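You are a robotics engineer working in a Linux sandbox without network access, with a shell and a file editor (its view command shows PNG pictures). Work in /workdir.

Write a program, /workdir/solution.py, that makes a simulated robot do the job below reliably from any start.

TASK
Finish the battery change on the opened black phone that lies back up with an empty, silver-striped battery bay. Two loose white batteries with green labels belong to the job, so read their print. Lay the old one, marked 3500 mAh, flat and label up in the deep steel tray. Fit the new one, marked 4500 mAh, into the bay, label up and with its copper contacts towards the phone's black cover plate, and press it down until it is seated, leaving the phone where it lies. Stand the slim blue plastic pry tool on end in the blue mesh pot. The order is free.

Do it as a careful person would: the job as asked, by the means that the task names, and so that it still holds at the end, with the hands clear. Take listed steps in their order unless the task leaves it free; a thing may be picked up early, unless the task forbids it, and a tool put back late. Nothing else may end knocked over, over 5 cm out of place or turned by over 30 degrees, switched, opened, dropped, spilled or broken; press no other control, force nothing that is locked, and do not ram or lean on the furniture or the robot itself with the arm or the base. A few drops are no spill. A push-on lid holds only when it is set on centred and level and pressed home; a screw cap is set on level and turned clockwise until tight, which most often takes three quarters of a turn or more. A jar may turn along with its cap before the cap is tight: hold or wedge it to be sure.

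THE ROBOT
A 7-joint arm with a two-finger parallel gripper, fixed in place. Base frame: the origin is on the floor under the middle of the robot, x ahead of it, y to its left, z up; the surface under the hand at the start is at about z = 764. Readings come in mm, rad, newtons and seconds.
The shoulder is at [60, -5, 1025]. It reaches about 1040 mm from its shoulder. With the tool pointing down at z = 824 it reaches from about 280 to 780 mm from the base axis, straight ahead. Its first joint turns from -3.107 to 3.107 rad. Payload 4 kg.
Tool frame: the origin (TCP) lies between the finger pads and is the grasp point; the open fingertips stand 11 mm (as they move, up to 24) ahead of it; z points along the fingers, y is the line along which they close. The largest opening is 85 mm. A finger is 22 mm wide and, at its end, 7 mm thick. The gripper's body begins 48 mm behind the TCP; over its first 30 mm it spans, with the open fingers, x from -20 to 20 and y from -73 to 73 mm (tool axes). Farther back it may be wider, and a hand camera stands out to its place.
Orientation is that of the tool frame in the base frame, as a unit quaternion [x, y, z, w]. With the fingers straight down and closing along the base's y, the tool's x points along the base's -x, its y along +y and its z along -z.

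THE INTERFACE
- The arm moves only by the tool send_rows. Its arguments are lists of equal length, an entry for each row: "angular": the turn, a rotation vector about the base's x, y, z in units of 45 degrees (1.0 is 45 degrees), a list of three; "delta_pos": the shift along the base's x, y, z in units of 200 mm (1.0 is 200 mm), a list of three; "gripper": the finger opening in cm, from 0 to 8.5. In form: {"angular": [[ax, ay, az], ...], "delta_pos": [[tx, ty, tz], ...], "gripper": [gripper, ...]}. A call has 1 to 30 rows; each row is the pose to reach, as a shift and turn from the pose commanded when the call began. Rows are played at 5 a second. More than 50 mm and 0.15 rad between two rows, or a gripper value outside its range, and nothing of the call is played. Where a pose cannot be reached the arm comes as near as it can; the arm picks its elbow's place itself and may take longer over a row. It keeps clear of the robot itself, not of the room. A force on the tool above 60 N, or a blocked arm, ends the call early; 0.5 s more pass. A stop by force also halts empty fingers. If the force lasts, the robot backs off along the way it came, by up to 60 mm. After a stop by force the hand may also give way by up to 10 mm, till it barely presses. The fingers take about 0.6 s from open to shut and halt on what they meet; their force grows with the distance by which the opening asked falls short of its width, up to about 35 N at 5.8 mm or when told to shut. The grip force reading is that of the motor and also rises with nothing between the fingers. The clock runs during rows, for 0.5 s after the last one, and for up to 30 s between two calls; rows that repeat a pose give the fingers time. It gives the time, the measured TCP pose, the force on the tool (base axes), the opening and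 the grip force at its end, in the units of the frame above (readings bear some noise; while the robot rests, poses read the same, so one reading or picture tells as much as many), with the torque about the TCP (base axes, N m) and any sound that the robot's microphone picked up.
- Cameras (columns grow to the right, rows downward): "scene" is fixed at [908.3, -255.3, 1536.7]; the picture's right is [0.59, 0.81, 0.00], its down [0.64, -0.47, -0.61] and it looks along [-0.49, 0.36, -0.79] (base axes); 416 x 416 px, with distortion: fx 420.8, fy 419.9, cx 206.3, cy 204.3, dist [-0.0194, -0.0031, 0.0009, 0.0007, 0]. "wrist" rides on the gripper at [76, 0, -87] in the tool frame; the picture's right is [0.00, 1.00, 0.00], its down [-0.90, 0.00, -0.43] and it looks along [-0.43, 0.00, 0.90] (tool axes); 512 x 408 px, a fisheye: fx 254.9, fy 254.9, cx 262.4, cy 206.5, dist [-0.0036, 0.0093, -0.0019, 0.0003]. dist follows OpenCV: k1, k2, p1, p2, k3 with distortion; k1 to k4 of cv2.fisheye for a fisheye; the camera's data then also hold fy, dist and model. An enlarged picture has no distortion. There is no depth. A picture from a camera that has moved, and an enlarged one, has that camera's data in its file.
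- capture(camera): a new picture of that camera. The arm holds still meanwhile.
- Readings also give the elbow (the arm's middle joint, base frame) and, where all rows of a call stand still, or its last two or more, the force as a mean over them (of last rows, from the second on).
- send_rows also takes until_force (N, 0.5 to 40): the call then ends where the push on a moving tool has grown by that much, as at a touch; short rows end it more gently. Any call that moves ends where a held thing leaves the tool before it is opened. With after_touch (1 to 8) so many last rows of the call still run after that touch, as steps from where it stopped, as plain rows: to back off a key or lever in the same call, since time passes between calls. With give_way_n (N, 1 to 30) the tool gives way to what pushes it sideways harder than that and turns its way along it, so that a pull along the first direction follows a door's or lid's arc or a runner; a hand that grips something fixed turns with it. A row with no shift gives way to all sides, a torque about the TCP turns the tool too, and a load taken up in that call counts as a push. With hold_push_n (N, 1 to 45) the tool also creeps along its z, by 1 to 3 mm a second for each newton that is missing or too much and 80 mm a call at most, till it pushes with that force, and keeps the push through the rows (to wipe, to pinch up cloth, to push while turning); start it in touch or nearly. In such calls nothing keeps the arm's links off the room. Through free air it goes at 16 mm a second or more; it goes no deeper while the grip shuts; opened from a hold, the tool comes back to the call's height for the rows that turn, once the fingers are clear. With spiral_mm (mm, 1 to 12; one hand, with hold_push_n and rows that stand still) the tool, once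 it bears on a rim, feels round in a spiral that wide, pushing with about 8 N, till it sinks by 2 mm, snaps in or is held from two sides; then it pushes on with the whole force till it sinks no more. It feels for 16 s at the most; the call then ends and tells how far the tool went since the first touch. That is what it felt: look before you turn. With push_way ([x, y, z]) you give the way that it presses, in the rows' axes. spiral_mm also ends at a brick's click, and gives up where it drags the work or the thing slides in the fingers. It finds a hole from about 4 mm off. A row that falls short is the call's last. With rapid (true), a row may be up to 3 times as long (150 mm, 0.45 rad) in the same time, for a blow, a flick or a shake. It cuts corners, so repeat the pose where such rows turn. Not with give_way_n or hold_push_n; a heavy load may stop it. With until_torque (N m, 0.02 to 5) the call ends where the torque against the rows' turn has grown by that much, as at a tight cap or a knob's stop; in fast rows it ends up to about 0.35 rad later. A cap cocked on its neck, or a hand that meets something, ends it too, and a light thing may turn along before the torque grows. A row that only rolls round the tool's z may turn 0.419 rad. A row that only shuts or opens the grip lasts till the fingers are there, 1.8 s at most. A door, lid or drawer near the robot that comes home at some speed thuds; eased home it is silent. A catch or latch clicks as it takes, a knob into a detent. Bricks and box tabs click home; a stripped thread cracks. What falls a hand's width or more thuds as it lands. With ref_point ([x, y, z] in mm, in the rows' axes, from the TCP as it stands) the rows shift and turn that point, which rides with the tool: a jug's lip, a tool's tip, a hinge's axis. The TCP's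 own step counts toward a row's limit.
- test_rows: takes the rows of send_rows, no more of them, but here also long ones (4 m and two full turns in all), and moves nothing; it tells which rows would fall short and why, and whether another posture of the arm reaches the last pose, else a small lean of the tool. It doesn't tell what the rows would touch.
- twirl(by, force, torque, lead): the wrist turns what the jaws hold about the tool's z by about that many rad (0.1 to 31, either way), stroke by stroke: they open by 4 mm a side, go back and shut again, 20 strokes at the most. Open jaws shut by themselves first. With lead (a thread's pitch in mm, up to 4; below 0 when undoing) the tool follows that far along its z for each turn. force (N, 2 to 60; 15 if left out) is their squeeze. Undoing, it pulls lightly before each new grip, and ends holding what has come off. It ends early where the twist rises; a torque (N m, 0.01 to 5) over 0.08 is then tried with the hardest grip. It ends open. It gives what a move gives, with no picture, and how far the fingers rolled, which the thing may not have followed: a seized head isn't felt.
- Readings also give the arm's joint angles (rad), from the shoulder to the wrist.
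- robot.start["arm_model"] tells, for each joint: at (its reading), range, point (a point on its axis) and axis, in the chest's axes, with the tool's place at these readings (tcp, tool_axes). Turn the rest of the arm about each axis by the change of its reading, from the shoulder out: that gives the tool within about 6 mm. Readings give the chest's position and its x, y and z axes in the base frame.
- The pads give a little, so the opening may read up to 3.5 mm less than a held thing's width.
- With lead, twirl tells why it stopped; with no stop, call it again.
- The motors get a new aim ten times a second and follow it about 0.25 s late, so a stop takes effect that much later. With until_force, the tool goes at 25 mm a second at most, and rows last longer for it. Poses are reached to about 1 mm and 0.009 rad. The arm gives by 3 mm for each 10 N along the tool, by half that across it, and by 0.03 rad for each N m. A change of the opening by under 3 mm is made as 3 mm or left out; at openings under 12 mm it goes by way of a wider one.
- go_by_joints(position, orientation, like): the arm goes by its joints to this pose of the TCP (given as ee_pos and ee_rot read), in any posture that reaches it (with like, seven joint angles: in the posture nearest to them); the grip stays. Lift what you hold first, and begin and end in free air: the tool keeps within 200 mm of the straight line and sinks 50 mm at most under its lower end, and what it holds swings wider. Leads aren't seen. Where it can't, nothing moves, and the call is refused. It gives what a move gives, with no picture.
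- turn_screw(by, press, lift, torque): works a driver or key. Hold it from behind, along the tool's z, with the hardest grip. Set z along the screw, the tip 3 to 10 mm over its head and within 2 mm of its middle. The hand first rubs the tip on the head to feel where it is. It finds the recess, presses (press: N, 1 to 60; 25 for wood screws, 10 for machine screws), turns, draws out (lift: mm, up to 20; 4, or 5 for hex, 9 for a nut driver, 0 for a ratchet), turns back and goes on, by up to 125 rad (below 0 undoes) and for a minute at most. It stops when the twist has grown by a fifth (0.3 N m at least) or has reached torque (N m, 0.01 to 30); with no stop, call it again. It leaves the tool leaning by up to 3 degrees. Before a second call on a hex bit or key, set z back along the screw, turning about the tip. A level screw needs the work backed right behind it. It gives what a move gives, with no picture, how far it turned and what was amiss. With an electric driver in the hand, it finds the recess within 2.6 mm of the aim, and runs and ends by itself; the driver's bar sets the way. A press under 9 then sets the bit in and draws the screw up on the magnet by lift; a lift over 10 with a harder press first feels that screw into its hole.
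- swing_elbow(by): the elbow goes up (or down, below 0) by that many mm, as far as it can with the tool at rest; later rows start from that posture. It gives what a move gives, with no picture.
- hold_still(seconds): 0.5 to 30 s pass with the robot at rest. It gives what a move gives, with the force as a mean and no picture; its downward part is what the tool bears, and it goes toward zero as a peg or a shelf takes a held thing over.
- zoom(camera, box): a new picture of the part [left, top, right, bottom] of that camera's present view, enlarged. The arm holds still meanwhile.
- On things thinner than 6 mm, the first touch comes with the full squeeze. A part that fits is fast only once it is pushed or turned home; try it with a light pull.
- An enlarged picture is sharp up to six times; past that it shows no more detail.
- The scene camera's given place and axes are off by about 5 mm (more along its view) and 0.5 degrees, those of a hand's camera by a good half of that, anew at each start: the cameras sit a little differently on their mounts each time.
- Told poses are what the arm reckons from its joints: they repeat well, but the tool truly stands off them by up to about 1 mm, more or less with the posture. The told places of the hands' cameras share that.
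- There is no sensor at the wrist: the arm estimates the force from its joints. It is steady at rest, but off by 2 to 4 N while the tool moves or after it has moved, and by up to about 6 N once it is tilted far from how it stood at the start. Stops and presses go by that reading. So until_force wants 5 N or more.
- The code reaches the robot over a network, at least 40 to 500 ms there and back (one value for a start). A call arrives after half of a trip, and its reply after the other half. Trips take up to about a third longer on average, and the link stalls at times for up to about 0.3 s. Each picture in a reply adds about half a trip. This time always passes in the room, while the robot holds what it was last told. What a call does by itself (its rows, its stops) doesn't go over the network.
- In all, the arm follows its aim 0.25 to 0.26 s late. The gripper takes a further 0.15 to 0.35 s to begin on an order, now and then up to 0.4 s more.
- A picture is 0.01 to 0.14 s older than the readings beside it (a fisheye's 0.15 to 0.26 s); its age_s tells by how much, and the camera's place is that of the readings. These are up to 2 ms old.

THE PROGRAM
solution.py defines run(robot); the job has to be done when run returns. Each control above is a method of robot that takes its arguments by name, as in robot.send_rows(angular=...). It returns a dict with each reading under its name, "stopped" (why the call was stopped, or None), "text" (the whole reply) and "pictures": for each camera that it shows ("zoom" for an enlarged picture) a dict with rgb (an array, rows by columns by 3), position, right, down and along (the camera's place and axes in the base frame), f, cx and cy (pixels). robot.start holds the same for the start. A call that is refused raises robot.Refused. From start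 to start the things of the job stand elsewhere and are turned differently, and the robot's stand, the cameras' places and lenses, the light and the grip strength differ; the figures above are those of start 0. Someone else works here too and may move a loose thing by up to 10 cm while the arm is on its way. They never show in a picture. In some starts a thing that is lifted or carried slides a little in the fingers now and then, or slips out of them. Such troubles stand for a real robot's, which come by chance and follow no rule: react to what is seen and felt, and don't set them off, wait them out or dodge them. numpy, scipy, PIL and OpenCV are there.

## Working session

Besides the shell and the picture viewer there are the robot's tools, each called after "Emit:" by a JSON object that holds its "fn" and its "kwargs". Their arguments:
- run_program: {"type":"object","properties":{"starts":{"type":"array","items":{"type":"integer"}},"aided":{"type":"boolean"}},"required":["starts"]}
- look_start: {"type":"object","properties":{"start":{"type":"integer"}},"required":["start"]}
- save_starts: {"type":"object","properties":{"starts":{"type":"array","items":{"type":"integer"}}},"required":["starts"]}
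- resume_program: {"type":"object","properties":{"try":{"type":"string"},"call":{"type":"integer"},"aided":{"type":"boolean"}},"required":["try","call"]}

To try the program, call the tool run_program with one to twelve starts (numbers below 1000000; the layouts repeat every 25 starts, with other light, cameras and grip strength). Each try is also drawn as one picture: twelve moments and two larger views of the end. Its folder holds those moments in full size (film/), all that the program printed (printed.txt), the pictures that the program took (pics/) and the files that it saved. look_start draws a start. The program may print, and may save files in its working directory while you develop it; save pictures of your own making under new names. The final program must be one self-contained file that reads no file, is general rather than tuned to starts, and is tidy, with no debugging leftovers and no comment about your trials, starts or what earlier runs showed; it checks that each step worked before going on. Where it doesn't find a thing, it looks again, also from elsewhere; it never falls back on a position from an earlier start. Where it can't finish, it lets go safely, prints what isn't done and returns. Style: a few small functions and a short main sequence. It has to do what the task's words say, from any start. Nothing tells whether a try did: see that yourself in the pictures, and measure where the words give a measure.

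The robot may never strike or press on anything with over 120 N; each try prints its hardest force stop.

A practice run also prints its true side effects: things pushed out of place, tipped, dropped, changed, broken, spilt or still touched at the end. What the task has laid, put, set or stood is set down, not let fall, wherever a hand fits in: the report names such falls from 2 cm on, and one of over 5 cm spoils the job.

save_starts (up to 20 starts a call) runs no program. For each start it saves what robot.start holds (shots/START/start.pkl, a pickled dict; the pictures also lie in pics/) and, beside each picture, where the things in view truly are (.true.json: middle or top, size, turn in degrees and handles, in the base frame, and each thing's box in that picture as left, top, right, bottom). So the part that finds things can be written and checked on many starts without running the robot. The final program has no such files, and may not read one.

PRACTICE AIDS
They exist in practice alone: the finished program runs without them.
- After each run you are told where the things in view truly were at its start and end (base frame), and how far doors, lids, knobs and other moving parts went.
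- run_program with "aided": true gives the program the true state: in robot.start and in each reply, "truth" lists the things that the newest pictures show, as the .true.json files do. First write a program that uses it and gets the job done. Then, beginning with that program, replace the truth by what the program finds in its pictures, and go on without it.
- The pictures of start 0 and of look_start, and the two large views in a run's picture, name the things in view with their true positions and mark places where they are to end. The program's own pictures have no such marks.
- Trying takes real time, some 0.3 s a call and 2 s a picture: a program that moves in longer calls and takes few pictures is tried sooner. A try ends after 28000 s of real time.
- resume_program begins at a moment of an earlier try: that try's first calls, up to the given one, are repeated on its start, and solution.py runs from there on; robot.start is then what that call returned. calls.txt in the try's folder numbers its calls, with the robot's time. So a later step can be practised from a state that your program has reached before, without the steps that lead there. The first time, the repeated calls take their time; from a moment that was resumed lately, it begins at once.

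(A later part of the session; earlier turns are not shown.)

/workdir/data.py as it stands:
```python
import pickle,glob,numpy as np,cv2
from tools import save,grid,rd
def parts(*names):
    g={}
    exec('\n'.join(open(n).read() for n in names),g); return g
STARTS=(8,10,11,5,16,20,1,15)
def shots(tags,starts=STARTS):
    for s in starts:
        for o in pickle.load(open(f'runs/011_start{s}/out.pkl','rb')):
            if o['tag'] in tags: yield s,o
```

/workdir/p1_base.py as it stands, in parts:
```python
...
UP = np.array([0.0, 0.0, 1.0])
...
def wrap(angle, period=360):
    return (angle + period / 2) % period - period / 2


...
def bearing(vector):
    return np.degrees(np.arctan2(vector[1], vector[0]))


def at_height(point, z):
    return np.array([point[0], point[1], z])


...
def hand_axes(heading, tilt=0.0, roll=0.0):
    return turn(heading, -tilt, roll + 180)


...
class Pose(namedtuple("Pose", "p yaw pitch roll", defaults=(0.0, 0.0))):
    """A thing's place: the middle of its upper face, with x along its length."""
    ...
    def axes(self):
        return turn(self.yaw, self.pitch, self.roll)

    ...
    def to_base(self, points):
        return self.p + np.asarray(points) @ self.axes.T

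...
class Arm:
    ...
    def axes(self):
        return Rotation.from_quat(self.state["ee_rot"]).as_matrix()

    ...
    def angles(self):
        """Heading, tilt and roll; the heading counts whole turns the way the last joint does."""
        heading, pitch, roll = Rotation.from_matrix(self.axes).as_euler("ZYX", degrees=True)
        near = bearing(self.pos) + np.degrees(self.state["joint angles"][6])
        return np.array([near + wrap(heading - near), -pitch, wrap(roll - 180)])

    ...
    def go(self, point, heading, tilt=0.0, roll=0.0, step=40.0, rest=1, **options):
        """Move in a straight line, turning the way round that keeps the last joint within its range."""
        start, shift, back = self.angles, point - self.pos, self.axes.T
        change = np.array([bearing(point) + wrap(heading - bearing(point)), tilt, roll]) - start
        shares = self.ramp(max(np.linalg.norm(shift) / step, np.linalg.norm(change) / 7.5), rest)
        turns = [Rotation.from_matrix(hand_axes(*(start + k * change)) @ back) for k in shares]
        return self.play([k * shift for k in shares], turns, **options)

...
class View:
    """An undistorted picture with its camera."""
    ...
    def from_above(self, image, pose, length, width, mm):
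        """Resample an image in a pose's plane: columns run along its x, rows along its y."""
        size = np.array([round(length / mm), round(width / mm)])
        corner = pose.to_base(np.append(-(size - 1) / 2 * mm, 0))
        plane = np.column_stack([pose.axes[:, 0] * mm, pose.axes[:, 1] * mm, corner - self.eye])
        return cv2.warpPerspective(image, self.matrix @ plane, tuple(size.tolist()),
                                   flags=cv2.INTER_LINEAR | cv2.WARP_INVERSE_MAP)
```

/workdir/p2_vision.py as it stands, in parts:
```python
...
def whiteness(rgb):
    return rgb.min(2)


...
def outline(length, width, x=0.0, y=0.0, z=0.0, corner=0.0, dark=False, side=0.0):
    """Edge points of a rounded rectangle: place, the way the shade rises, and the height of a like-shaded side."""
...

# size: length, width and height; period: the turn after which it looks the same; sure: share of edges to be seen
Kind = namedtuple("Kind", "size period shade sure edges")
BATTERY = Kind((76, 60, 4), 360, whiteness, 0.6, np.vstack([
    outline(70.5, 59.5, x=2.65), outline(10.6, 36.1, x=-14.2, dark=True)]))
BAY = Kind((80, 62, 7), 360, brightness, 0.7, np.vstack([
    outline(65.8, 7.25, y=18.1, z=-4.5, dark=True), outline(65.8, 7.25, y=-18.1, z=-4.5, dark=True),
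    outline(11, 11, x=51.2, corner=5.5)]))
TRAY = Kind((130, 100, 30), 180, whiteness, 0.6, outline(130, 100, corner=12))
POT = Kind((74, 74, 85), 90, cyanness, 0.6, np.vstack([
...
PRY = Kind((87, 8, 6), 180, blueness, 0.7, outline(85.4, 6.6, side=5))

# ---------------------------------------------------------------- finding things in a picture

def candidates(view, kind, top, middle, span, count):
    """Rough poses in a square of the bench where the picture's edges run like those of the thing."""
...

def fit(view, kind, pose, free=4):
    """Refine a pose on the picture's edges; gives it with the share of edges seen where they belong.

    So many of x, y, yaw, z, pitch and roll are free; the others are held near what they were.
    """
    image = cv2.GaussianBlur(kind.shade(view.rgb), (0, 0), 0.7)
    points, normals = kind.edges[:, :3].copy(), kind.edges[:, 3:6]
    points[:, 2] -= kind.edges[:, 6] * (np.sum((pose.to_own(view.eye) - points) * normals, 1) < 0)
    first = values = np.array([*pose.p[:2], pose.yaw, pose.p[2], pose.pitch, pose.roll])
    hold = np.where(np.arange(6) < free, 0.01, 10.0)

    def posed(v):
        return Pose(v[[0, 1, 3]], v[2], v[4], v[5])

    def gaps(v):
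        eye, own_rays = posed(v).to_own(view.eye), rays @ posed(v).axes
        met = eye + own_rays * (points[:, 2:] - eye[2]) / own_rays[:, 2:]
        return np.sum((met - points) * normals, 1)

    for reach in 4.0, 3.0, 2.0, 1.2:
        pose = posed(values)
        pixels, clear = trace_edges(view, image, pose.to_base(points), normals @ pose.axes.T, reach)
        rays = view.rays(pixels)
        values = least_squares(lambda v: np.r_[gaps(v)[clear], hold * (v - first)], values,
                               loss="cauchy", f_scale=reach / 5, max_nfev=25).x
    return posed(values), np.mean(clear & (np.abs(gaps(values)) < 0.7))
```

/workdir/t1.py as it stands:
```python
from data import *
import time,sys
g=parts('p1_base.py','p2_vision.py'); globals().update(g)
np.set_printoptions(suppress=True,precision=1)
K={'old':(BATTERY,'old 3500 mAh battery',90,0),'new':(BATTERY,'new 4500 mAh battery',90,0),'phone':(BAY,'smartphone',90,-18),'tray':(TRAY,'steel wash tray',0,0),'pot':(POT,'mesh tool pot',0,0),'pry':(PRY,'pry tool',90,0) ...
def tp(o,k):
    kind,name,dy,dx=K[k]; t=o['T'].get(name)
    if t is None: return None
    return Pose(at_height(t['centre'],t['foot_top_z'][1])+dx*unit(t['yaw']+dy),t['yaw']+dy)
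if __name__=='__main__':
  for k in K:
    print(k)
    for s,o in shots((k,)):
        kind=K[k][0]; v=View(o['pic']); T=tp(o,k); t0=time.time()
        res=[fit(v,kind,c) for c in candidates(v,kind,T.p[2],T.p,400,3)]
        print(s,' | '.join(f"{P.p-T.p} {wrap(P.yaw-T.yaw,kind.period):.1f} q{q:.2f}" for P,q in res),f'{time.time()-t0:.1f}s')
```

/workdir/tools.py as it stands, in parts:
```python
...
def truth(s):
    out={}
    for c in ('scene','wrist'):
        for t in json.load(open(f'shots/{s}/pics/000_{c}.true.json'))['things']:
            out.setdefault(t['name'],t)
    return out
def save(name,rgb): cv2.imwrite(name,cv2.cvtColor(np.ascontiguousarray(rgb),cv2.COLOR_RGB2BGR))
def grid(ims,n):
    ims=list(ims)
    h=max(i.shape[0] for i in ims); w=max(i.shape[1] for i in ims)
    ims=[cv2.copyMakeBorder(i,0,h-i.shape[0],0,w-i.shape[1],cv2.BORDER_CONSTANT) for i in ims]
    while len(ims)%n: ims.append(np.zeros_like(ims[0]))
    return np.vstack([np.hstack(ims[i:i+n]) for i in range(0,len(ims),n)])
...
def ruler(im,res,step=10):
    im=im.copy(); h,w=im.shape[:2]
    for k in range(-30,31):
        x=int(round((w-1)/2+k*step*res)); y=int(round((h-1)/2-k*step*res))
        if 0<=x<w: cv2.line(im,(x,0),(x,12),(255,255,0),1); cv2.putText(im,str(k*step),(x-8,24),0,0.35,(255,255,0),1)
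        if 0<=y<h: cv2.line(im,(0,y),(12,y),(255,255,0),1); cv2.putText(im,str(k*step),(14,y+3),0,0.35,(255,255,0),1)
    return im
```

View /workdir/view/a.png

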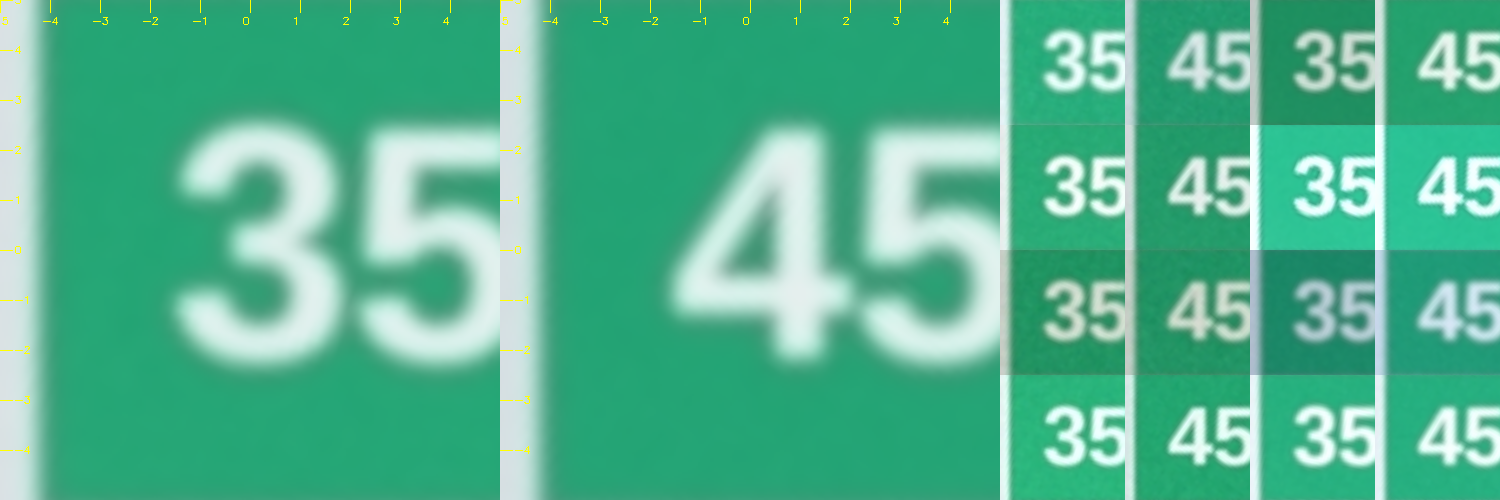

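```bash
cd /workdir && python - <<'E'
s=open('p2_vision.py').read()
s=s.replace("outline(70.5, 59.5, x=2.65), outline(10.6, 36.1, x=-14.2, dark=True)","outline(69.9, 58.9, x=2.6), outline(10.4, 35.7, x=-14.1, dark=True)")
s=s.replace("outline(130, 100, corner=12)","outline(128, 98.4, corner=10)")
s=s.replace('''

# ---------------------------------------------------------------- finding things in a picture''','''
# the strokes of the first digit on a battery's label, to the right of and above that digit's middle
DIGIT_PLACE = (-14.1, 13.7, 0.0)
DIGITS = {
    "old": [(-1.0, 1.3), (-0.6, 1.9), (0.2, 2.1), (1.0, 1.9), (1.3, 1.2), (0.9, 0.5), (0.0, 0.1),
            (0.9, -0.2), (1.4, -0.9), (1.1, -1.6), (0.2, -1.9), (-0.6, -1.7), (-1.0, -1.0)],
    "new": [(1.0, -2.0), (1.0, 2.1), (0.6, 2.1), (-1.2, -0.9), (1.8, -0.9)]}


# ---------------------------------------------------------------- finding things in a picture''')
s+='''

def find(view, kind, top, middle, span, count=3):
    """The things of a kind that the picture shows in a square of the bench, the clearest first."""
    fits = [fit(view, kind, rough, 3 if kind is PRY else 4) for rough in candidates(view, kind, top, middle, span, count)]
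    return sorted((f for f in fits if f[1] >= kind.sure and abs(f[0].p[2] - top) < 35), key=lambda f: -f[1])


def read_label(view, battery):
    """Tell the old battery (3500) from the new one (4500) by its first digit; None where it is unclear."""
    place = Pose(battery.to_base(DIGIT_PLACE), battery.yaw - 90)
    patch = view.from_above(whiteness(view.rgb), place, 4.8, 6.6, 0.1)
    scores = {}
    for name, strokes in DIGITS.items():
        glyph = np.zeros((56, 38), np.float32)
        cv2.polylines(glyph, [np.round(np.array(strokes) * 10 + [17, 27]).astype(np.int32)], False, 1.0, 8)
        scores[name] = cv2.matchTemplate(patch, cv2.GaussianBlur(glyph, (0, 0), 2.5), cv2.TM_CCOEFF_NORMED).max()
    worse, better = sorted(scores, key=scores.get)
    return better if scores[better] > max(0.7, scores[worse] + 0.15) else None
'''
open('p2_vision.py','w').write(s)
E
cat > t6.py <<'E'
from t1 import *
src=open('p2_vision.py').read().replace("    worse, better","    print({k:round(float(v),2) for k,v in scores.items()},end=' ')\n    worse, better"); exec(src)
for s,o in shots(('old','old2','new','new2')):
    k=o['tag'][:3]; v=View(o['pic']); T=tp(o,k); P,q=find(v,BATTERY,T.p[2],T.p,60,1)[0]
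    print(s,o['tag'],read_label(v,P))
E
python t6.py
cat > t7.py <<'E'
from t1 import *
from tools import truth
for s in range(25):
    T=truth(s); o={'T':T}; P={k:tp(o,k) for k in K}
    pts=np.array([p.p[:2] for p in P.values() if p is not None]); c=pts.mean(0); n=np.linalg.svd(pts-c)[2][1]; n=n*-np.sign(n@c)
    f=lambda k:'%4.0f %4.0f %4.0f'%(np.hypot(*P[k].p[:2]),bearing(P[k].p),wrap(P[k].yaw,K[k][0].period)) if P[k] else '?'
    print(s,'front %.0f'%(bearing(n)%360),'|',' | '.join(k+' '+f(k) for k in K))
E
python t7.py; grep -l -r "short" runs/*/printed.txt | head; grep -h -i -m3 "short\|reach" runs/*/printed.txt | head -8
```

```text
{'old': 0.87, 'new': 0.62} 8 old old
{'old': 0.98, 'new': 0.53} 8 old2 old
{'old': 0.49, 'new': 0.91} 8 new new
{'old': 0.5, 'new': 0.98} 8 new2 new
{'old': 0.94, 'new': 0.58} 10 old old
{'old': 0.98, 'new': 0.51} 10 old2 old
{'old': 0.5, 'new': 0.93} 10 new new
{'old': 0.5, 'new': 0.98} 10 new2 new
{'old': 0.95, 'new': 0.58} 11 old old
{'old': 0.98, 'new': 0.5} 11 old2 old
{'old': 0.48, 'new': 0.94} 11 new new
{'old': 0.5, 'new': 0.98} 11 new2 new
{'old': 0.97, 'new': 0.53} 5 old old
{'old': 0.97, 'new': 0.48} 5 old2 old
{'old': 0.51, 'new': 0.97} 5 new new
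{'old': 0.5, 'new': 0.96} 5 new2 new
{'old': 0.88, 'new': 0.62} 16 old old
{'old': 0.98, 'new': 0.53} 16 old2 old
{'old': 0.47, 'new': 0.91} 16 new new
{'old': 0.5, 'new': 0.98} 16 new2 new
{'old': 0.82, 'new': 0.6} 20 old old
{'old': 0.98, 'new': 0.54} 20 old2 old
{'old': 0.47, 'new': 0.87} 20 new new
{'old': 0.5, 'new': 0.98} 20 new2 new
{'old': 0.96, 'new': 0.6} 1 old old
{'old': 0.98, 'new': 0.5} 1 old2 old
{'old': 0.5, 'new': 0.96} 1 new new
{'old': 0.5, 'new': 0.97} 1 new2 new
{'old': 0.91, 'new': 0.59} 15 old old
{'old': 0.98, 'new': 0.51} 15 old2 old
{'old': 0.47, 'new': 0.93} 15 new new
{'old': 0.5, 'new': 0.98} 15 new2 new
0 front 204 | old  623   21   45 | new ? | phone  601    9 -147 | tray  472   21   88 | pot ? | pry  633   -7   58
1 front 217 | old  652   27   45 | new ? | phone  665   15 -150 | tray  494   28  -38 | pot ? | pry  652    2   44
2 front 221 | old  652   27   45 | new ? | phone  599   16   51 | tray  488   30   52 | pot ? | pry  648    5  -13
3 front 217 | old  668   23   45 | new  752    7   45 | phone  626   10   45 | tray  487   19  -46 | pot  732   -6  -45 | pry  637    0   52
4 front 218 | old  716   25   45 | new ? | phone  686   16 -134 | tray  563   29   45 | pot ? | pry  696    6   71
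5 front 221 | old  668   23   45 | new  752    7   45 | phone  626   10   45 | tray  505   22   33 | pot  732   -6  -45 | pry  723   10   35
6 front 197 | old  699   28   45 | new  764   12   45 | phone  651   14 -139 | tray ? | pot  728   -1  -45 | pry  683    3   62
7 front 218 | old  577   19   45 | new  676    2   45 | phone  548    4   45 | tray  410   19  -78 | pot  674  -13  -45 | pry  590   -4   77
8 front 207 | old  748   29   45 | new ? | phone  689   16  140 | tray  593   30  -49 | pot  765    2  -45 | pry  676    6  -29
9 front 219 | old  687   32   45 | new  738   15   45 | phone  620   20   45 | tray  516   35   64 | pot  694    2  -45 | pry  653   12   85
10 front 191 | old  529   34   45 | new ? | phone  462   18   45 | tray ? | pot ? | pry  496    3   56
11 front 216 | old  688   19   45 | new  784    4   45 | phone  679    8   40 | tray  511   19   58 | pot  765   -9  -44 | pry  700   -4  -85
12 front 198 | old  622   21   45 | new ? | phone  586    7   45 | tray ? | pot  702   -9  -45 | pry  641   -5   36
13 front 207 | old  699   28   45 | new ? | phone  658   17   42 | tray  527   29  -82 | pot ? | pry  644    6   64
14 front 198 | old  579   35   45 | new  626   15   45 | phone  497   22   42 | tray ? | pot  587   -1  -45 | pry  519    5   51
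15 front 199 | old  687   32   45 | new  738   15   45 | phone  620   20   45 | tray ? | pot  703    3   38 | pry  622    8  -22
16 front 203 | old  623   21   45 | new ? | phone  634    9 -145 | tray ? | pot ? | pry  674    0  -47
17 front 232 | old  715   25   45 | new ? | phone  668   12   45 | tray  528   27  -13 | pot ? | pry  729    7  -12
18 front 219 | old  638   31   45 | new  695   13   45 | phone  579   20 -137 | tray  461   33   61 | pot  658   -1  -45 | pry  573   12   57
19 front 197 | old  623   21   45 | new ? | phone  586    7   45 | tray ? | pot  702   -9  -45 | pry  608   -4  -80
20 front 189 | old  688   19   45 | new ? | phone  636    4  144 | tray ? | pot ? | pry  708   -5   59
21 front 224 | old  668   23   45 | new  752    7   45 | phone  594   11  -45 | tray  483   25   54 | pot  732   -6  -45 | pry  689   12  -79
22 front 216 | old  579   35   45 | new  626   15   45 | phone  508   21   45 | tray  407   40   73 | pot  573   -2  -38 | pry  512   12   32
23 front 204 | old  579   35   45 | new  626   15   45 | phone  508   21   45 | tray ? | pot  603    1   42 | pry  557    9   68
24 front 201 | old  623   21   45 | new ? | phone  582    7 -122 | tray ? | pot  702   -9  -45 | pry  670   -1   -2
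```

```bash
cd /workdir
cat p1_base.py > solution.py && cat >> solution.py <<'E'

def run(robot):
    a=Arm(robot)
    print(robot.start['ee_rot'], robot.start['pictures']['wrist']['right'])
    a.go(at_height(a.pos,1120),a.angles[0])
    a.go(np.array([520,0,1000.]),0,15)
    shown=0
    for r in (480,560,640,720,800):
        line=''
        for H in range(75,300,15):
            start=a.angles; back=a.axes.T
            p=np.array([r,0,860.]); ch=np.array([wrap(H),-52,0])-start
            ks=np.linspace(0,1,13)[1:]
            pts=[a.pos+k*(p+100*UP-a.pos) for k in ks]+[p+50*UP,p]; ks=list(ks)+[1,1]
            rep=robot.test_rows(delta_pos=[((q-a.pos)/200).tolist() for q in pts],angular=[(Rotation.from_matrix(hand_axes(*(start+k*ch))@back).as_rotvec(degrees=True)/45).tolist() for k in ks],gripper=[8.5]*14)
            if shown<2 or (r==800 and H==75): print({k:v for k,v in rep.items() if k not in('pictures','truth')}); shown+=1
            print(r,H,rep['text'][:230].replace('\n',' '))
    a.go(np.array([400,-250,1000.]),-30)
E
```

```text
(no output)
```

Emit:
{"fn": "run_program", "kwargs": {"starts": [3]}}

```text
start 3: the program ran to its end; ended at 44 s after 78 calls; force stops 0; side effects: none; picture: runs/012_start3/film.png
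truly, at the start (base frame, mm): old 3500 mAh battery middle [615.0, 262.0, 766.0], turned -45.0 degrees; inside of the steel wash tray top [460.0, 159.0, 767.0], turned -46.0 degrees; smartphone middle [629.0, 120.0, 770.0], turned -45.0 degrees; pry tool middle [637.0, 0.0, 770.0], turned -38.0 degrees; blue tool pot top [728.0, -77.0, 767.0], turned -45.0 degrees; mesh tool pot middle [728.0, -77.0, 808.0], turned -45.0 degrees; small work mat top [658.0, 73.0, 767.0], turned -45.0 degrees; steel wash tray middle [460.0, 159.0, 779.0], turned -46.0 degrees; new 4500 mAh battery middle [747.0, 90.0, 769.0], turned -45.0 degrees; board shield middle [664.0, 155.0, 773.0], turned -45.0 degrees; thick usb plug middle [871.0, -170.0, 774.0], turned 25.0 degrees
truly, at the end (base frame, mm): old 3500 mAh battery middle [615.0, 262.0, 766.0], turned -45.0 degrees; inside of the steel wash tray top [460.0, 159.0, 767.0], turned -46.0 degrees; smartphone middle [629.0, 120.0, 770.0], turned -45.0 degrees; pry tool middle [637.0, 0.0, 770.0], turned -38.0 degrees; blue tool pot top [728.0, -77.0, 767.0], turned -45.0 degrees; mesh tool pot middle [728.0, -77.0, 808.0], turned -45.0 degrees
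truly, parts that move: shallow bench drawer slides from 0 (shut) to 270 (open) mm: 0 at the start, 0 to 0 on the way, 0 at the end; heat button slides from 0 (shut) to 2 (open) mm: -0 at the start, -0 to -0 on the way, -0 at the end; bent tweezer leg turns from 0 (shut) to 5 (open) degrees: -0 at the start, -0 to -0 on the way, -0 at the end; vacuum button slides from 0 (shut) to 2 (open) mm: -0 at the start, -0 to -0 on the way, -0 at the end
 is in reach
720 105 every row is in reach
720 120 every row is in reach
720 135 every row is in reach
720 150 every row is in reach
720 165 every row is in reach
720 180 every row is in reach
720 195 every row is in reach
720 210 every row is in reach
720 225 every row is in reach
720 240 every row is in reach
720 255 every row is in reach
720 270 every row is in reach
720 285 would fall short: row 8, 9, 10, 11, 12, 13, 14 (row 8: joint 6 at its end (1 is at the shoulder); short by 7.0 mm and 0.052 rad; no clear posture reaches the last pose from here; it does with the tool turned by [0.087, -0.314, -0.
{'stopped': None, 'text': 'would fall short: row 7, 8, 9, 10, 11, 12, 13, 14 (row 7: joint 6 at its end (1 is at the shoulder); short by 19.0 mm and 0.122 rad; no clear posture reaches the last pose from here)', 'would fall short': 'row 7, 8, 9, 10, 11, 12, 13, 14 (row 7: joint 6 at its end (1 is at the shoulder); short by 19.0 mm and 0.122 rad; no clear posture reaches the last pose from here)'}
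800 75 would fall short: row 7, 8, 9, 10, 11, 12, 13, 14 (row 7: joint 6 at its end (1 is at the shoulder); short by 19.0 mm and 0.122 rad; no clear posture reaches the last pose from here)
800 90 would fall short: row 7, 8, 9, 10, 11, 12, 13, 14 (row 7: joint 6 at its end (1 is at the shoulder); short by 11.0 mm and 0.07 rad; no clear posture reaches the last pose from here; it does with the tool turned by [0.367, -0.227, 
800 105 would fall short: row 8, 9, 10, 11, 12 (row 8: joint 6 at its end (1 is at the shoulder); short by 18.0 mm and 0.122 rad; another posture of the arm reaches the last pose)
800 120 every row is in reach
800 135 every row is in reach
800 150 every row is in reach
800 165 every row is in reach
800 180 every row is in reach
800 195 every row is in reach
800 210 every row is in reach
800 225 every row is in reach
800 240 every row is in reach
800 255 would fall short: row 8, 9, 10, 11, 12 (row 8: joint 6 at its end (1 is at the shoulder); short by 22.0 mm and 0.157 rad; another posture of the arm reaches the last pose)
800 270 would fall short: row 7, 8, 9, 10, 11, 12, 13, 14 (row 7: joint 6 at its end (1 is at the shoulder); short by 12.0 mm and 0.07 rad; no clear posture reaches the last pose from here; it does with the tool turned by [0.0, -0.314, -0
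800 285 would fall short: row 7, 8, 9, 10, 11, 12, 13, 14 (row 7: joint 6 at its end (1 is at the shoulder); short by 20.0 mm and 0.122 rad; no clear posture reaches the last pose from here)
```

```bash
cd /workdir && head -3 runs/012_start3/printed.txt | cut -c1-300; grep -E "^[0-9]+ [0-9]+ would" runs/012_start3/printed.txt | cut -c1-150
```

```text
[0.0, 1.0, -0.001, 0.0] [ 9.0e-04  1.0e+00 -1.3e-03]
{'stopped': None, 'text': 'every row is in reach', 'every row is in reach': ''}
480 75 every row is in reach
480 165 would fall short: row 13, 14 (row 13: joint 4 at its end (1 is at the shoulder); short by 47.0 mm and 0.035 rad; no clear posture reaches the 
480 180 would fall short: row 12, 13, 14 (row 12: joint 4 at its end (1 is at the shoulder); short by 3.0 mm and 0.192 rad; no clear posture reaches t
480 195 would fall short: row 12, 13, 14 (row 12: joint 4 at its end (1 is at the shoulder); short by 1.0 mm and 0.052 rad; no clear posture reaches t
720 75 would fall short: row 8, 9, 10, 11, 12, 13, 14 (row 8: joint 6 at its end (1 is at the shoulder); short by 6.0 mm and 0.035 rad; no clear postu
720 285 would fall short: row 8, 9, 10, 11, 12, 13, 14 (row 8: joint 6 at its end (1 is at the shoulder); short by 7.0 mm and 0.052 rad; no clear post
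800 75 would fall short: row 7, 8, 9, 10, 11, 12, 13, 14 (row 7: joint 6 at its end (1 is at the shoulder); short by 19.0 mm and 0.122 rad; no clear p
800 90 would fall short: row 7, 8, 9, 10, 11, 12, 13, 14 (row 7: joint 6 at its end (1 is at the shoulder); short by 11.0 mm and 0.07 rad; no clear po
800 105 would fall short: row 8, 9, 10, 11, 12 (row 8: joint 6 at its end (1 is at the shoulder); short by 18.0 mm and 0.122 rad; another posture of t
800 255 would fall short: row 8, 9, 10, 11, 12 (row 8: joint 6 at its end (1 is at the shoulder); short by 22.0 mm and 0.157 rad; another posture of t
800 270 would fall short: row 7, 8, 9, 10, 11, 12, 13, 14 (row 7: joint 6 at its end (1 is at the shoulder); short by 12.0 mm and 0.07 rad; no clear p
800 285 would fall short: row 7, 8, 9, 10, 11, 12, 13, 14 (row 7: joint 6 at its end (1 is at the shoulder); short by 20.0 mm and 0.122 rad; no clear 
```

```bash
cd /workdir && cat > t8.py <<'E'
from t1 import *
from tools import ruler
ims=[]
for s,o in shots(('phone',)):
    v=View(o['pic']); T=tp(o,'phone'); P,q=find(v,BAY,774,T.p,60,2)[0]
    ims.append(v.from_above(v.rgb,Pose(P.to_base([20,0,0]),P.yaw),180,90,0.12)[::-1])
m=np.mean(ims,0); m=(255*(m/255)**0.7).astype(np.uint8)
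save('view/a.png',grid([ruler(m,1/0.12,5),ruler((255*(ims[3]/255)**0.7).astype(np.uint8),1/0.12,5)],1))
E
python t8.py
```

```text
(no output)
```

View /workdir/view/a.png

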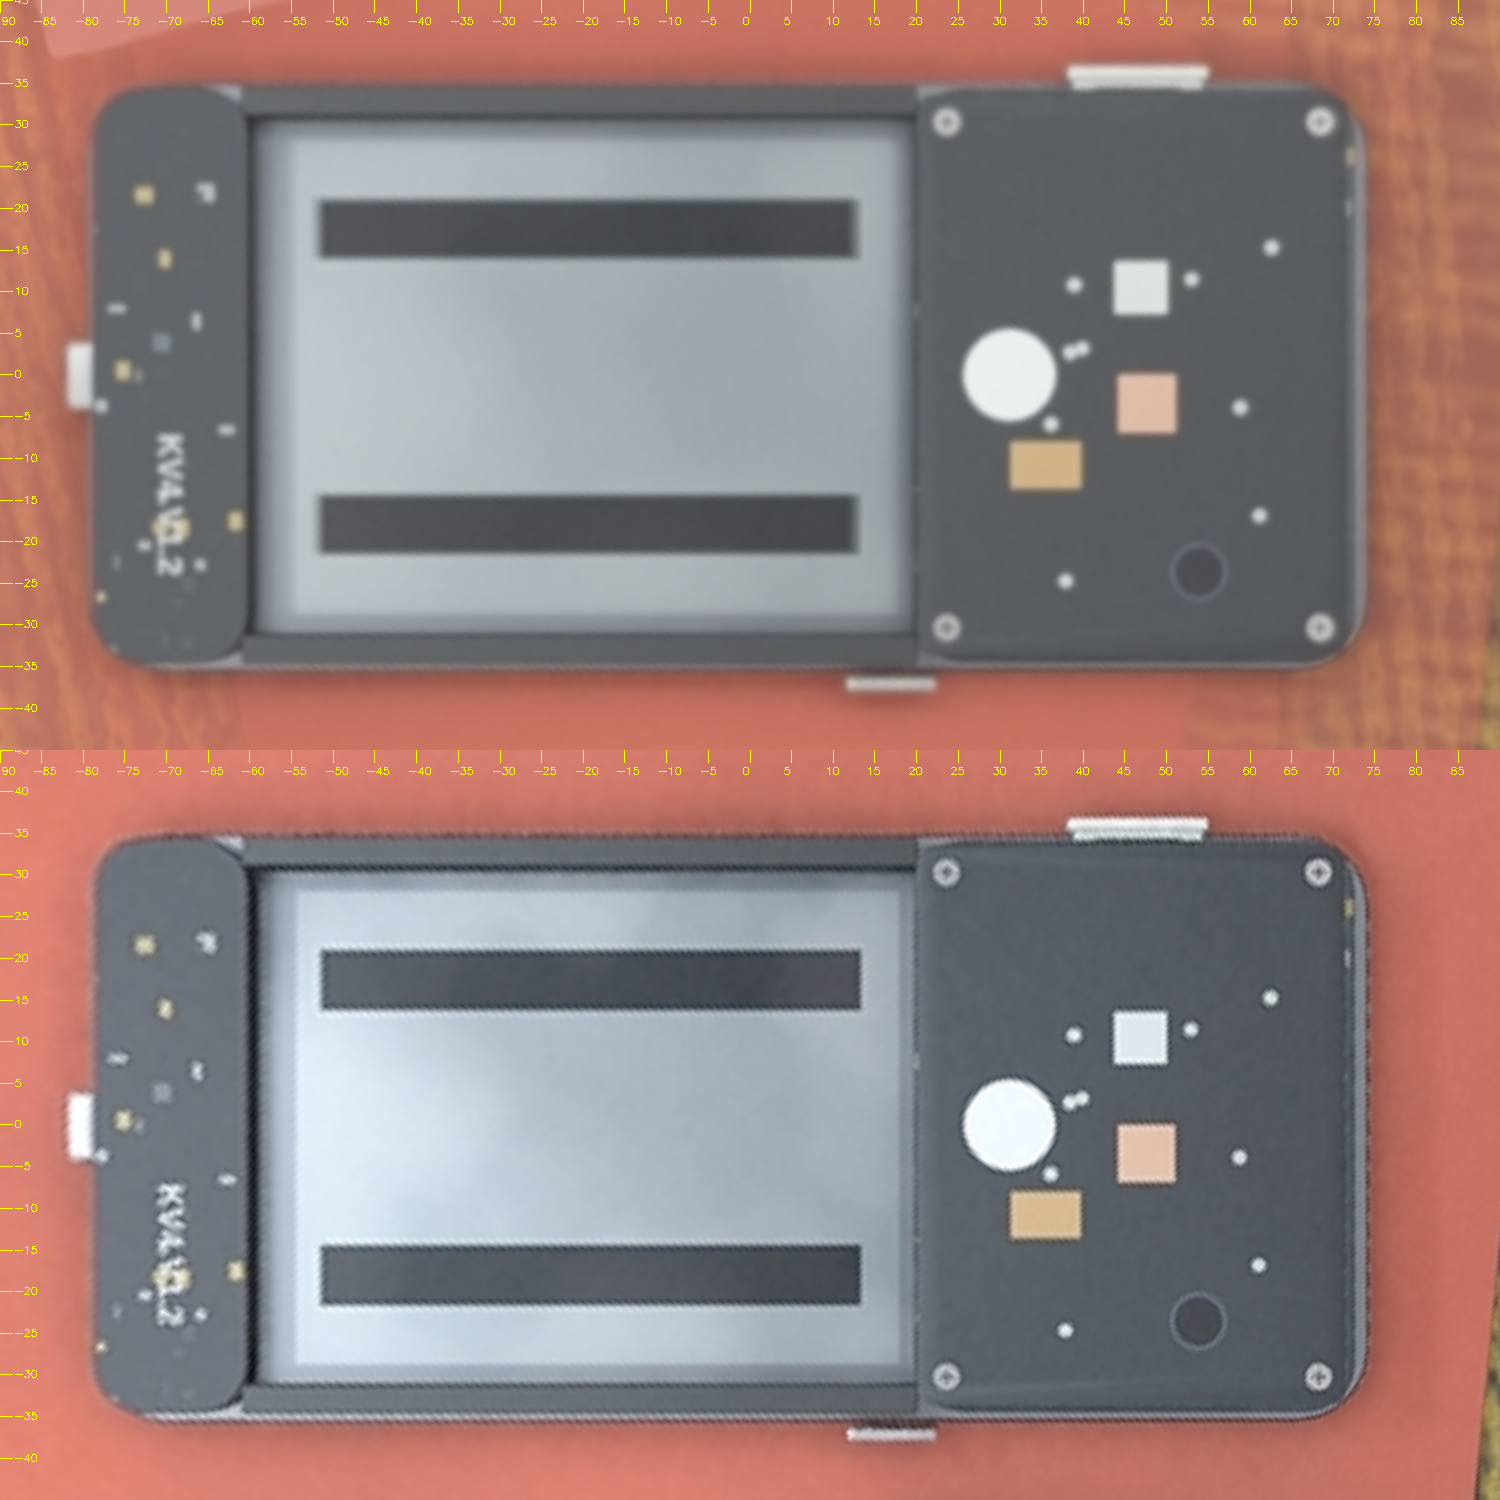

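```bash
cd /workdir && cp p1_base.py old_p1_base.py && cat > p1_base.py <<'E'
"""Finish a phone's battery change: old battery into the tray, new one into the bay, pry tool into the pot.

Lengths are in mm and angles in degrees. A thing's pose is that of the middle of its upper face, with x along
its length. The hand's pose is that of the TCP, with x towards its camera and z up the arm.
"""
from collections import namedtuple
from itertools import product

import cv2
import numpy as np
from scipy.optimize import least_squares
from scipy.spatial.transform import Rotation

UP = np.array([0.0, 0.0, 1.0])
BENCH = 764.0                 # rough height of the bench; contacts are found by touch
TRAVEL = BENCH + 130          # the empty hand clears everything on the bench at this height


class Trouble(Exception):
    """A step did not work out and has to be looked at again."""


def require(condition, trouble):
    if not condition:
        raise Trouble(trouble)


# ---------------------------------------------------------------- geometry

def wrap(angle, period=360):
    return (angle + period / 2) % period - period / 2


def unit(angle):
    return np.array([np.cos(np.radians(angle)), np.sin(np.radians(angle)), 0.0])


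def bearing(vector):
    return np.degrees(np.arctan2(vector[1], vector[0]))


def flat_length(vector):
    return np.hypot(vector[0], vector[1])


def at_height(point, z):
    return np.array([point[0], point[1], z])


def turn(yaw, pitch=0.0, roll=0.0):
    return Rotation.from_euler("ZYX", [yaw, pitch, roll], degrees=True).as_matrix()


class Pose(namedtuple("Pose", "p yaw pitch roll", defaults=(0.0, 0.0))):
    @classmethod
    def of(cls, p, axes):
        return cls(np.array(p, float), *Rotation.from_matrix(axes).as_euler("ZYX", degrees=True))

    @property
    def axes(self):
        return turn(self.yaw, self.pitch, self.roll)

    @property
    def lean(self):
        return np.degrees(np.arccos(np.clip(self.axes[2, 2], -1, 1)))

    def to_base(self, points):
        return self.p + np.asarray(points) @ self.axes.T

    def to_own(self, points):
        return (np.asarray(points) - self.p) @ self.axes

    def moved(self, vector):
        return self._replace(p=self.p + vector)

    def carried(self, before, after):
        """Where this pose ends up if it rides with something that goes from one pose to another."""
        return Pose.of(after.to_base(before.to_own(self.p)), after.axes @ before.axes.T @ self.axes)


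def wrist_turn(hand):
    """About where the arm's last joint stands; its range ends near half a turn either way."""
    return wrap(hand.yaw - bearing(hand.p))


def between(start, end, shares):
    """Hand poses on a straight way, turning the way round that keeps the last joint within its range."""
    change = np.array(end[1:]) - start[1:]
    near = abs(wrap(change[0])) < 25
    change[0] = wrap(change[0]) if near else bearing(end.p) + wrist_turn(end) - start.yaw
    return [Pose(start.p + k * (end.p - start.p), *(start[1:] + k * change)) for k in shares]


def along(stops, count=6):
    """Hand poses on the way through several stops."""
    poses = [stops[0]._replace(yaw=bearing(stops[0].p) + wrist_turn(stops[0]))]
    for stop in stops[1:]:
        poses += between(poses[-1], stop, np.linspace(0, 1, count + 1)[1:])
    return poses


def overhead(hand, z):
    """The same pose at another height, drawn in where the arm would not reach so far."""
    return hand._replace(p=at_height(hand.p * min(1.0, 750 / flat_length(hand.p)), z))


# ---------------------------------------------------------------- the arm and its camera

class Arm:
    def __init__(self, robot):
        self.robot, self.state, self.opening = robot, robot.start, 85.0
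        self.sounds = ""
        self.lens = lens = robot.start["pictures"]["wrist"]
        self.camera_place = self.hand.to_own(lens["position"])
        self.camera_axes = np.array([lens["right"], lens["down"], lens["along"]]) @ self.hand.axes
        self.camera_error = np.zeros(3)

    @property
    def hand(self):
        """The measured pose; its yaw counts whole turns the way the last joint does."""
        hand = Pose.of(self.state["ee_pos"], Rotation.from_quat(self.state["ee_rot"]).as_matrix() * [1, -1, -1])
        near = bearing(hand.p) + np.degrees(self.state["joint angles"][6])
        return hand._replace(yaw=near + wrap(hand.yaw - near))

    @property
    def width(self):
        return self.state["gripper_width"]

    @property
    def push(self):
        return np.array(self.state.get("mean force", self.state["contact_force"]), float)

    def rows(self, start, poses):
        turns = Rotation.from_matrix([pose.axes @ start.axes.T for pose in poses]).as_rotvec(degrees=True)
        return dict(delta_pos=[((pose.p - start.p) / 200).tolist() for pose in poses],
                    angular=(turns / 45).tolist(), gripper=[self.opening / 10] * len(poses))

    def reaches(self, stops):
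        way = along([self.hand, *stops], 30 // len(stops))
        return "would fall short" not in self.robot.test_rows(**self.rows(way[0], way[1:]))["text"]

    def go(self, target, step=40.0, rest=1, **options):
        """Move in a straight line, easing in and out; tell whether a touch ended the move."""
        start = self.hand
        end = between(start, target, [1.0])[0]
        rows = max(np.linalg.norm(end.p - start.p) / step, np.linalg.norm(np.subtract(end[1:], start[1:])) / 7.5)
        speeds = [0.5] + [1.0] * int(rows) + [0.5]
        poses = [start] + between(start, target, [*np.cumsum(speeds) / sum(speeds)] + [1.0] * rest)
        for first in range(0, len(poses) - 1, 30):
            self.state = self.robot.send_rows(**self.rows(poses[first], poses[first + 1:first + 31]), **options)
            self.sounds += str(self.state.get("heard", ""))
            if self.state["stopped"]:
                require("as was asked" in self.state["stopped"], self.state["stopped"].split(";")[0])
                return True
        return False

    def settle(self, target):
        """Go to a pose and correct what the arm missed it by."""
        for _ in range(3):
            self.go(target, rest=2)
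            if np.linalg.norm(self.hand.p - target.p) < 0.4:
                break

    def rise(self, height, step=40.0, **options):
        return self.go(self.hand.moved(height * UP), step, **options)

    def touch(self, depth):
        """Go down slowly by this much at most; tell whether something was met."""
        return self.rise(-depth, step=2.5, until_force=6)

    def set_opening(self, opening):
        self.opening = opening
        self.rise(0, rest=2)

    def look(self, point, radius):
        """An enlarged picture of the hand's camera that takes in this much round a point."""
        ring = self.hand.to_own([point + radius * unit(a) for a in range(0, 360, 30)])
        rays = (ring - self.camera_place) @ self.camera_axes.T
        off_axis = np.hypot(rays[:, 0], rays[:, 1])
        pixels = rays[:, :2] * (self.lens["f"] * np.arctan2(off_axis, rays[:, 2]) / off_axis)[:, None]
        pixels = np.clip(pixels, -170, 170) + [self.lens["cx"], self.lens["cy"]]
        low, high = pixels.min(0), pixels.max(0)
        return self.zoom(np.r_[low, np.maximum(high, low + 30)])

    def zoom(self, box):
        picture = self.robot.zoom(camera="wrist", box=[int(v) for v in box])["pictures"]["zoom"]
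        return View(picture, box, self.hand.axes @ self.camera_error)


class View:
    """An undistorted picture with its camera."""

    def __init__(self, picture, box=None, error=0.0):
        self.rgb, self.box = np.asarray(picture["rgb"], np.float32), box
        self.eye = np.array(picture["position"], float) - error
        lens = np.array([[picture["f"], 0, picture["cx"]], [0, picture["f"], picture["cy"]], [0, 0, 1]])
        self.matrix = lens @ np.array([picture["right"], picture["down"], picture["along"]])

    def pixels(self, points):
        rays = (points - self.eye) @ self.matrix.T
        return rays[..., :2] / np.maximum(rays[..., 2:], 1e-6)

    def rays(self, pixels):
        pixels = np.asarray(pixels, float)
        return np.concatenate([pixels, np.ones_like(pixels[..., :1])], -1) @ np.linalg.inv(self.matrix).T

    def from_above(self, image, pose, length, width, mm):
        """Resample an image in a pose's plane: columns run along its x, rows along its y."""
        size = np.array([round(length / mm), round(width / mm)])
        corner = pose.to_base(np.append(-(size - 1) / 2 * mm, 0))
        plane = np.column_stack([pose.axes[:, 0] * mm, pose.axes[:, 1] * mm, corner - self.eye])
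        return cv2.warpPerspective(image, self.matrix @ plane, tuple(size.tolist()),
                                   flags=cv2.INTER_LINEAR | cv2.WARP_INVERSE_MAP)
E
python - <<'E'
s=open('p2_vision.py').read()
a=s.index("# size: length"); b=s.index("# the strokes of the first digit")
s=s[:a]+'''def body(length, width, height, x=0.0, corner=0.0):
    """Points on the walls of an upright box."""
    levels = np.arange(0, height, 8.0)
    return np.vstack([outline(length, width, x, z=-level, corner=corner)[:, :3] for level in levels])


def bar(x):
    """The pry tool's edges, with its short ends weighted up."""
    edges = outline(85.4, 6.6, x, side=5)
    return np.vstack([edges] + 3 * [edges[abs(edges[:, 3]) > 0.5]])


# period: the turn after which it looks the same; sure: the share of its edges that has to be seen
Kind = namedtuple("Kind", "height period shade sure edges body")

STRIPES = [outline(65.8, 7.25, y=y, z=-4.5, dark=True) for y in (18.1, -18.1)]
PLATE_MARKS = [outline(11.1, 11.1, 51.2, corner=5.55), outline(6.5, 6.5, 67.0, 10.4),
               outline(7.0, 7.0, 67.7, -3.5), outline(8.7, 5.8, 55.6, -10.9)]

BATTERY = Kind(4, 360, whiteness, 0.65,
               np.vstack([outline(69.9, 58.9, 2.6), outline(10.4, 35.7, -14.1, dark=True)]), body(76, 60, 4))
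PHONE = Kind(7, 360, brightness, 0.55,        # its pose is that of the bay, with x towards the cover plate
             np.vstack([outline(153, 70, 17.5, z=-1, corner=8, dark=True), *STRIPES, *3 * PLATE_MARKS]),
             body(156, 72, 7, 17.5, corner=8))
BAY = PHONE._replace(sure=0.7, edges=np.vstack([*STRIPES, *PLATE_MARKS]))
TRAY = Kind(30, 180, whiteness, 0.6, outline(128, 98.4, corner=10),
            np.vstack([body(130, 100, 30, corner=10), body(120, 90, 30, corner=6)]))
POT = Kind(85, 90, cyanness, 0.55,
           np.vstack([outline(74, 74, corner=13), outline(64.6, 64.6, corner=8, dark=True)]),
           np.vstack([body(74, 74, 85, corner=13), body(63, 63, 85, corner=8)]))
PRY = Kind(6, 180, blueness, 0.75, bar(0), body(87, 8, 6))
THINGS = {"old": BATTERY, "new": BATTERY, "phone": PHONE, "tray": TRAY, "pot": POT, "pry": PRY}

'''+s[b:]
s=s.replace('''def fit(view, kind, pose, free=4):
    """Refine a pose on the picture's edges; gives it with the share of edges seen where they belong.

    So many of x, y, yaw, z, pitch and roll are free; the others are held near what they were.
    """''','''def fit(view, kind, pose, held=("pitch", "roll")):
    """Refine a pose on the picture's edges; gives it with the share of edges seen where they belong."""''')
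s=s.replace('''    first = values = np.array([*pose.p[:2], pose.yaw, pose.p[2], pose.pitch, pose.roll])
    hold = np.where(np.arange(6) < free, 0.01, 10.0)

    def posed(v):
        return Pose(v[[0, 1, 3]], v[2], v[4], v[5])

    def gaps(v):
        eye, own_rays = posed(v).to_own(view.eye), rays @ posed(v).axes
''','''    first = values = np.r_[pose.p, pose[1:]]
    hold = np.array([100.0 if name in held else 0.01 for name in ("x", "y", "z", "yaw", "pitch", "roll")])

    def gaps(v):
        axes = turn(*v[3:])
        eye, own_rays = (view.eye - v[:3]) @ axes, rays @ axes
''')
s=s.replace("        pose = posed(values)\n        pixels","        pixels").replace('''max_nfev=25).x
    return posed(values), np''','''max_nfev=25).x
        pose = Pose(values[:3], *values[3:])
    return pose, np''')
a=s.index("def find("); b=s.index("def read_label")
s=s[:a]+'''def find(view, kind, middle, span, count=4):
    """The things of a kind that the picture shows in a square of the bench, the clearest first."""
    top = BENCH + 2 + kind.height
    held = ("z", "pitch", "roll") if kind is PRY else ("pitch", "roll")
    fits = [fit(view, kind, rough, held) for rough in candidates(view, kind, top, middle, span, count)]
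    fits.sort(key=lambda found: -found[1])
    return [pose for pose, seen in fits if seen >= kind.sure and -20 < pose.p[2] - top < 40]


'''+s[b:]
open('p2_vision.py','w').write(s)
E
cat > t9.py <<'E'
from t1 import *
K['phone']=(PHONE,)+K['phone'][1:]
res={k:([],[]) for k in ('old','phone','tray','pot','pry')}
for s,o in shots(('survey','tray','old','phone','new','pry','pot')):
    v=View(o['pic']); mid=np.array([600,100,0.])
    for k in res:
        kind=K[k][0]; top=BENCH+2+kind.height
        held=("z","pitch","roll") if k=='pry' else ("pitch","roll")
        Ts=[t for t in [tp(o,k)]+([tp(o,'new')] if k=='old' else []) if t is not None]
        fits=[fit(v,kind,c,held) for c in candidates(v,kind,top,mid,700,4)]
        hit=[0]*len(Ts)
        for P,q in fits:
            m=[flat_length(P.p-T.p)<9 and abs(wrap(P.yaw-T.yaw,kind.period))<4 for T in Ts]
            if any(m): hit[m.index(True)]=max(q,hit[m.index(True)])
            elif -20<P.p[2]-top<40: res[k][1].append((round(q,2),s,o['tag'],round(min([flat_length(P.p-T.p) for T in Ts]+[999]))))
        for T,h in zip(Ts,hit):
            px=v.pixels(T.to_base(kind.edges[:,:3]))
            if (px>0).all() and (px<512).all(): res[k][0].append((round(h,2),s,o['tag']))
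f=lambda L:' '.join(','.join(map(str,x)) for x in L)
for k in res: print(k,len(res[k][0]),'true worst',f(sorted(res[k][0])[:7]),'\n    false best',f(sorted(res[k][1])[::-1][:7]),'\n    false far',f([x for x in sorted(res[k][1])[::-1] if x[3]>60][:4]))
E
time python t9.py
```

```text
old 48 true worst 0.98,15,survey 0.99,1,survey 0.99,20,survey 1.0,1,new 1.0,1,old 1.0,1,survey 1.0,1,survey 
    false best 1.0,20,survey,217 1.0,20,survey,213 1.0,8,survey,213 0.9,8,survey,215 0.72,11,survey,120 0.7,15,phone,127 0.7,5,phone,129 
    false far 1.0,20,survey,217 1.0,20,survey,213 1.0,8,survey,213 0.9,8,survey,215
phone 25 true worst 0.77,8,survey 0.8,20,phone 0.81,8,phone 0.81,16,survey 0.82,20,survey 0.83,11,survey 0.84,1,survey 
    false best 0.71,15,survey,10 0.69,8,survey,9 0.58,15,survey,36 0.53,10,survey,38 0.51,10,phone,34 0.5,16,survey,41 0.49,11,survey,30 
    false far 0.4,16,old,175 0.4,11,old,168 0.4,5,survey,198 0.39,20,old,222
tray 26 true worst 0.74,16,survey 0.91,5,survey 0.91,20,survey 0.92,16,survey 0.93,15,tray 0.93,16,survey 0.94,11,survey 
    false best 0.96,10,survey,999 0.8,10,survey,999 0.7,10,survey,999 0.65,5,survey,16 0.64,20,pot,398 0.64,8,pot,362 0.62,15,survey,29 
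    false far 0.96,10,survey,999 0.8,10,survey,999 0.7,10,survey,999 0.64,20,pot,398
pot 15 true worst 0.76,15,survey 0.79,10,survey 0.81,1,survey 0.84,5,survey 0.85,11,pot 0.86,20,pot 0.87,1,pot 
    false best 0.42,5,tray,367 0.4,8,survey,26 0.39,20,tray,409 0.38,15,pot,21 0.38,5,survey,23 0.38,5,pot,15 0.37,15,tray,408 
    false far 0.42,5,tray,367 0.39,20,tray,409 0.37,15,tray,408 0.37,8,tray,374
pry 38 true worst 0.44,11,new 0.45,10,survey 0.49,10,survey 0.55,16,new 0.55,20,survey 0.57,10,pot 0.66,10,survey 
    false best 0.82,20,survey,373 0.78,5,survey,353 0.74,5,survey,353 0.73,15,pot,138 0.71,20,survey,302 0.7,20,survey,363 0.7,16,pot,154 
    false far 0.82,20,survey,373 0.78,5,survey,353 0.74,5,survey,353 0.73,15,pot,138
real	3m46.476s
user	3m41.265s
sys	0m5.582s
```

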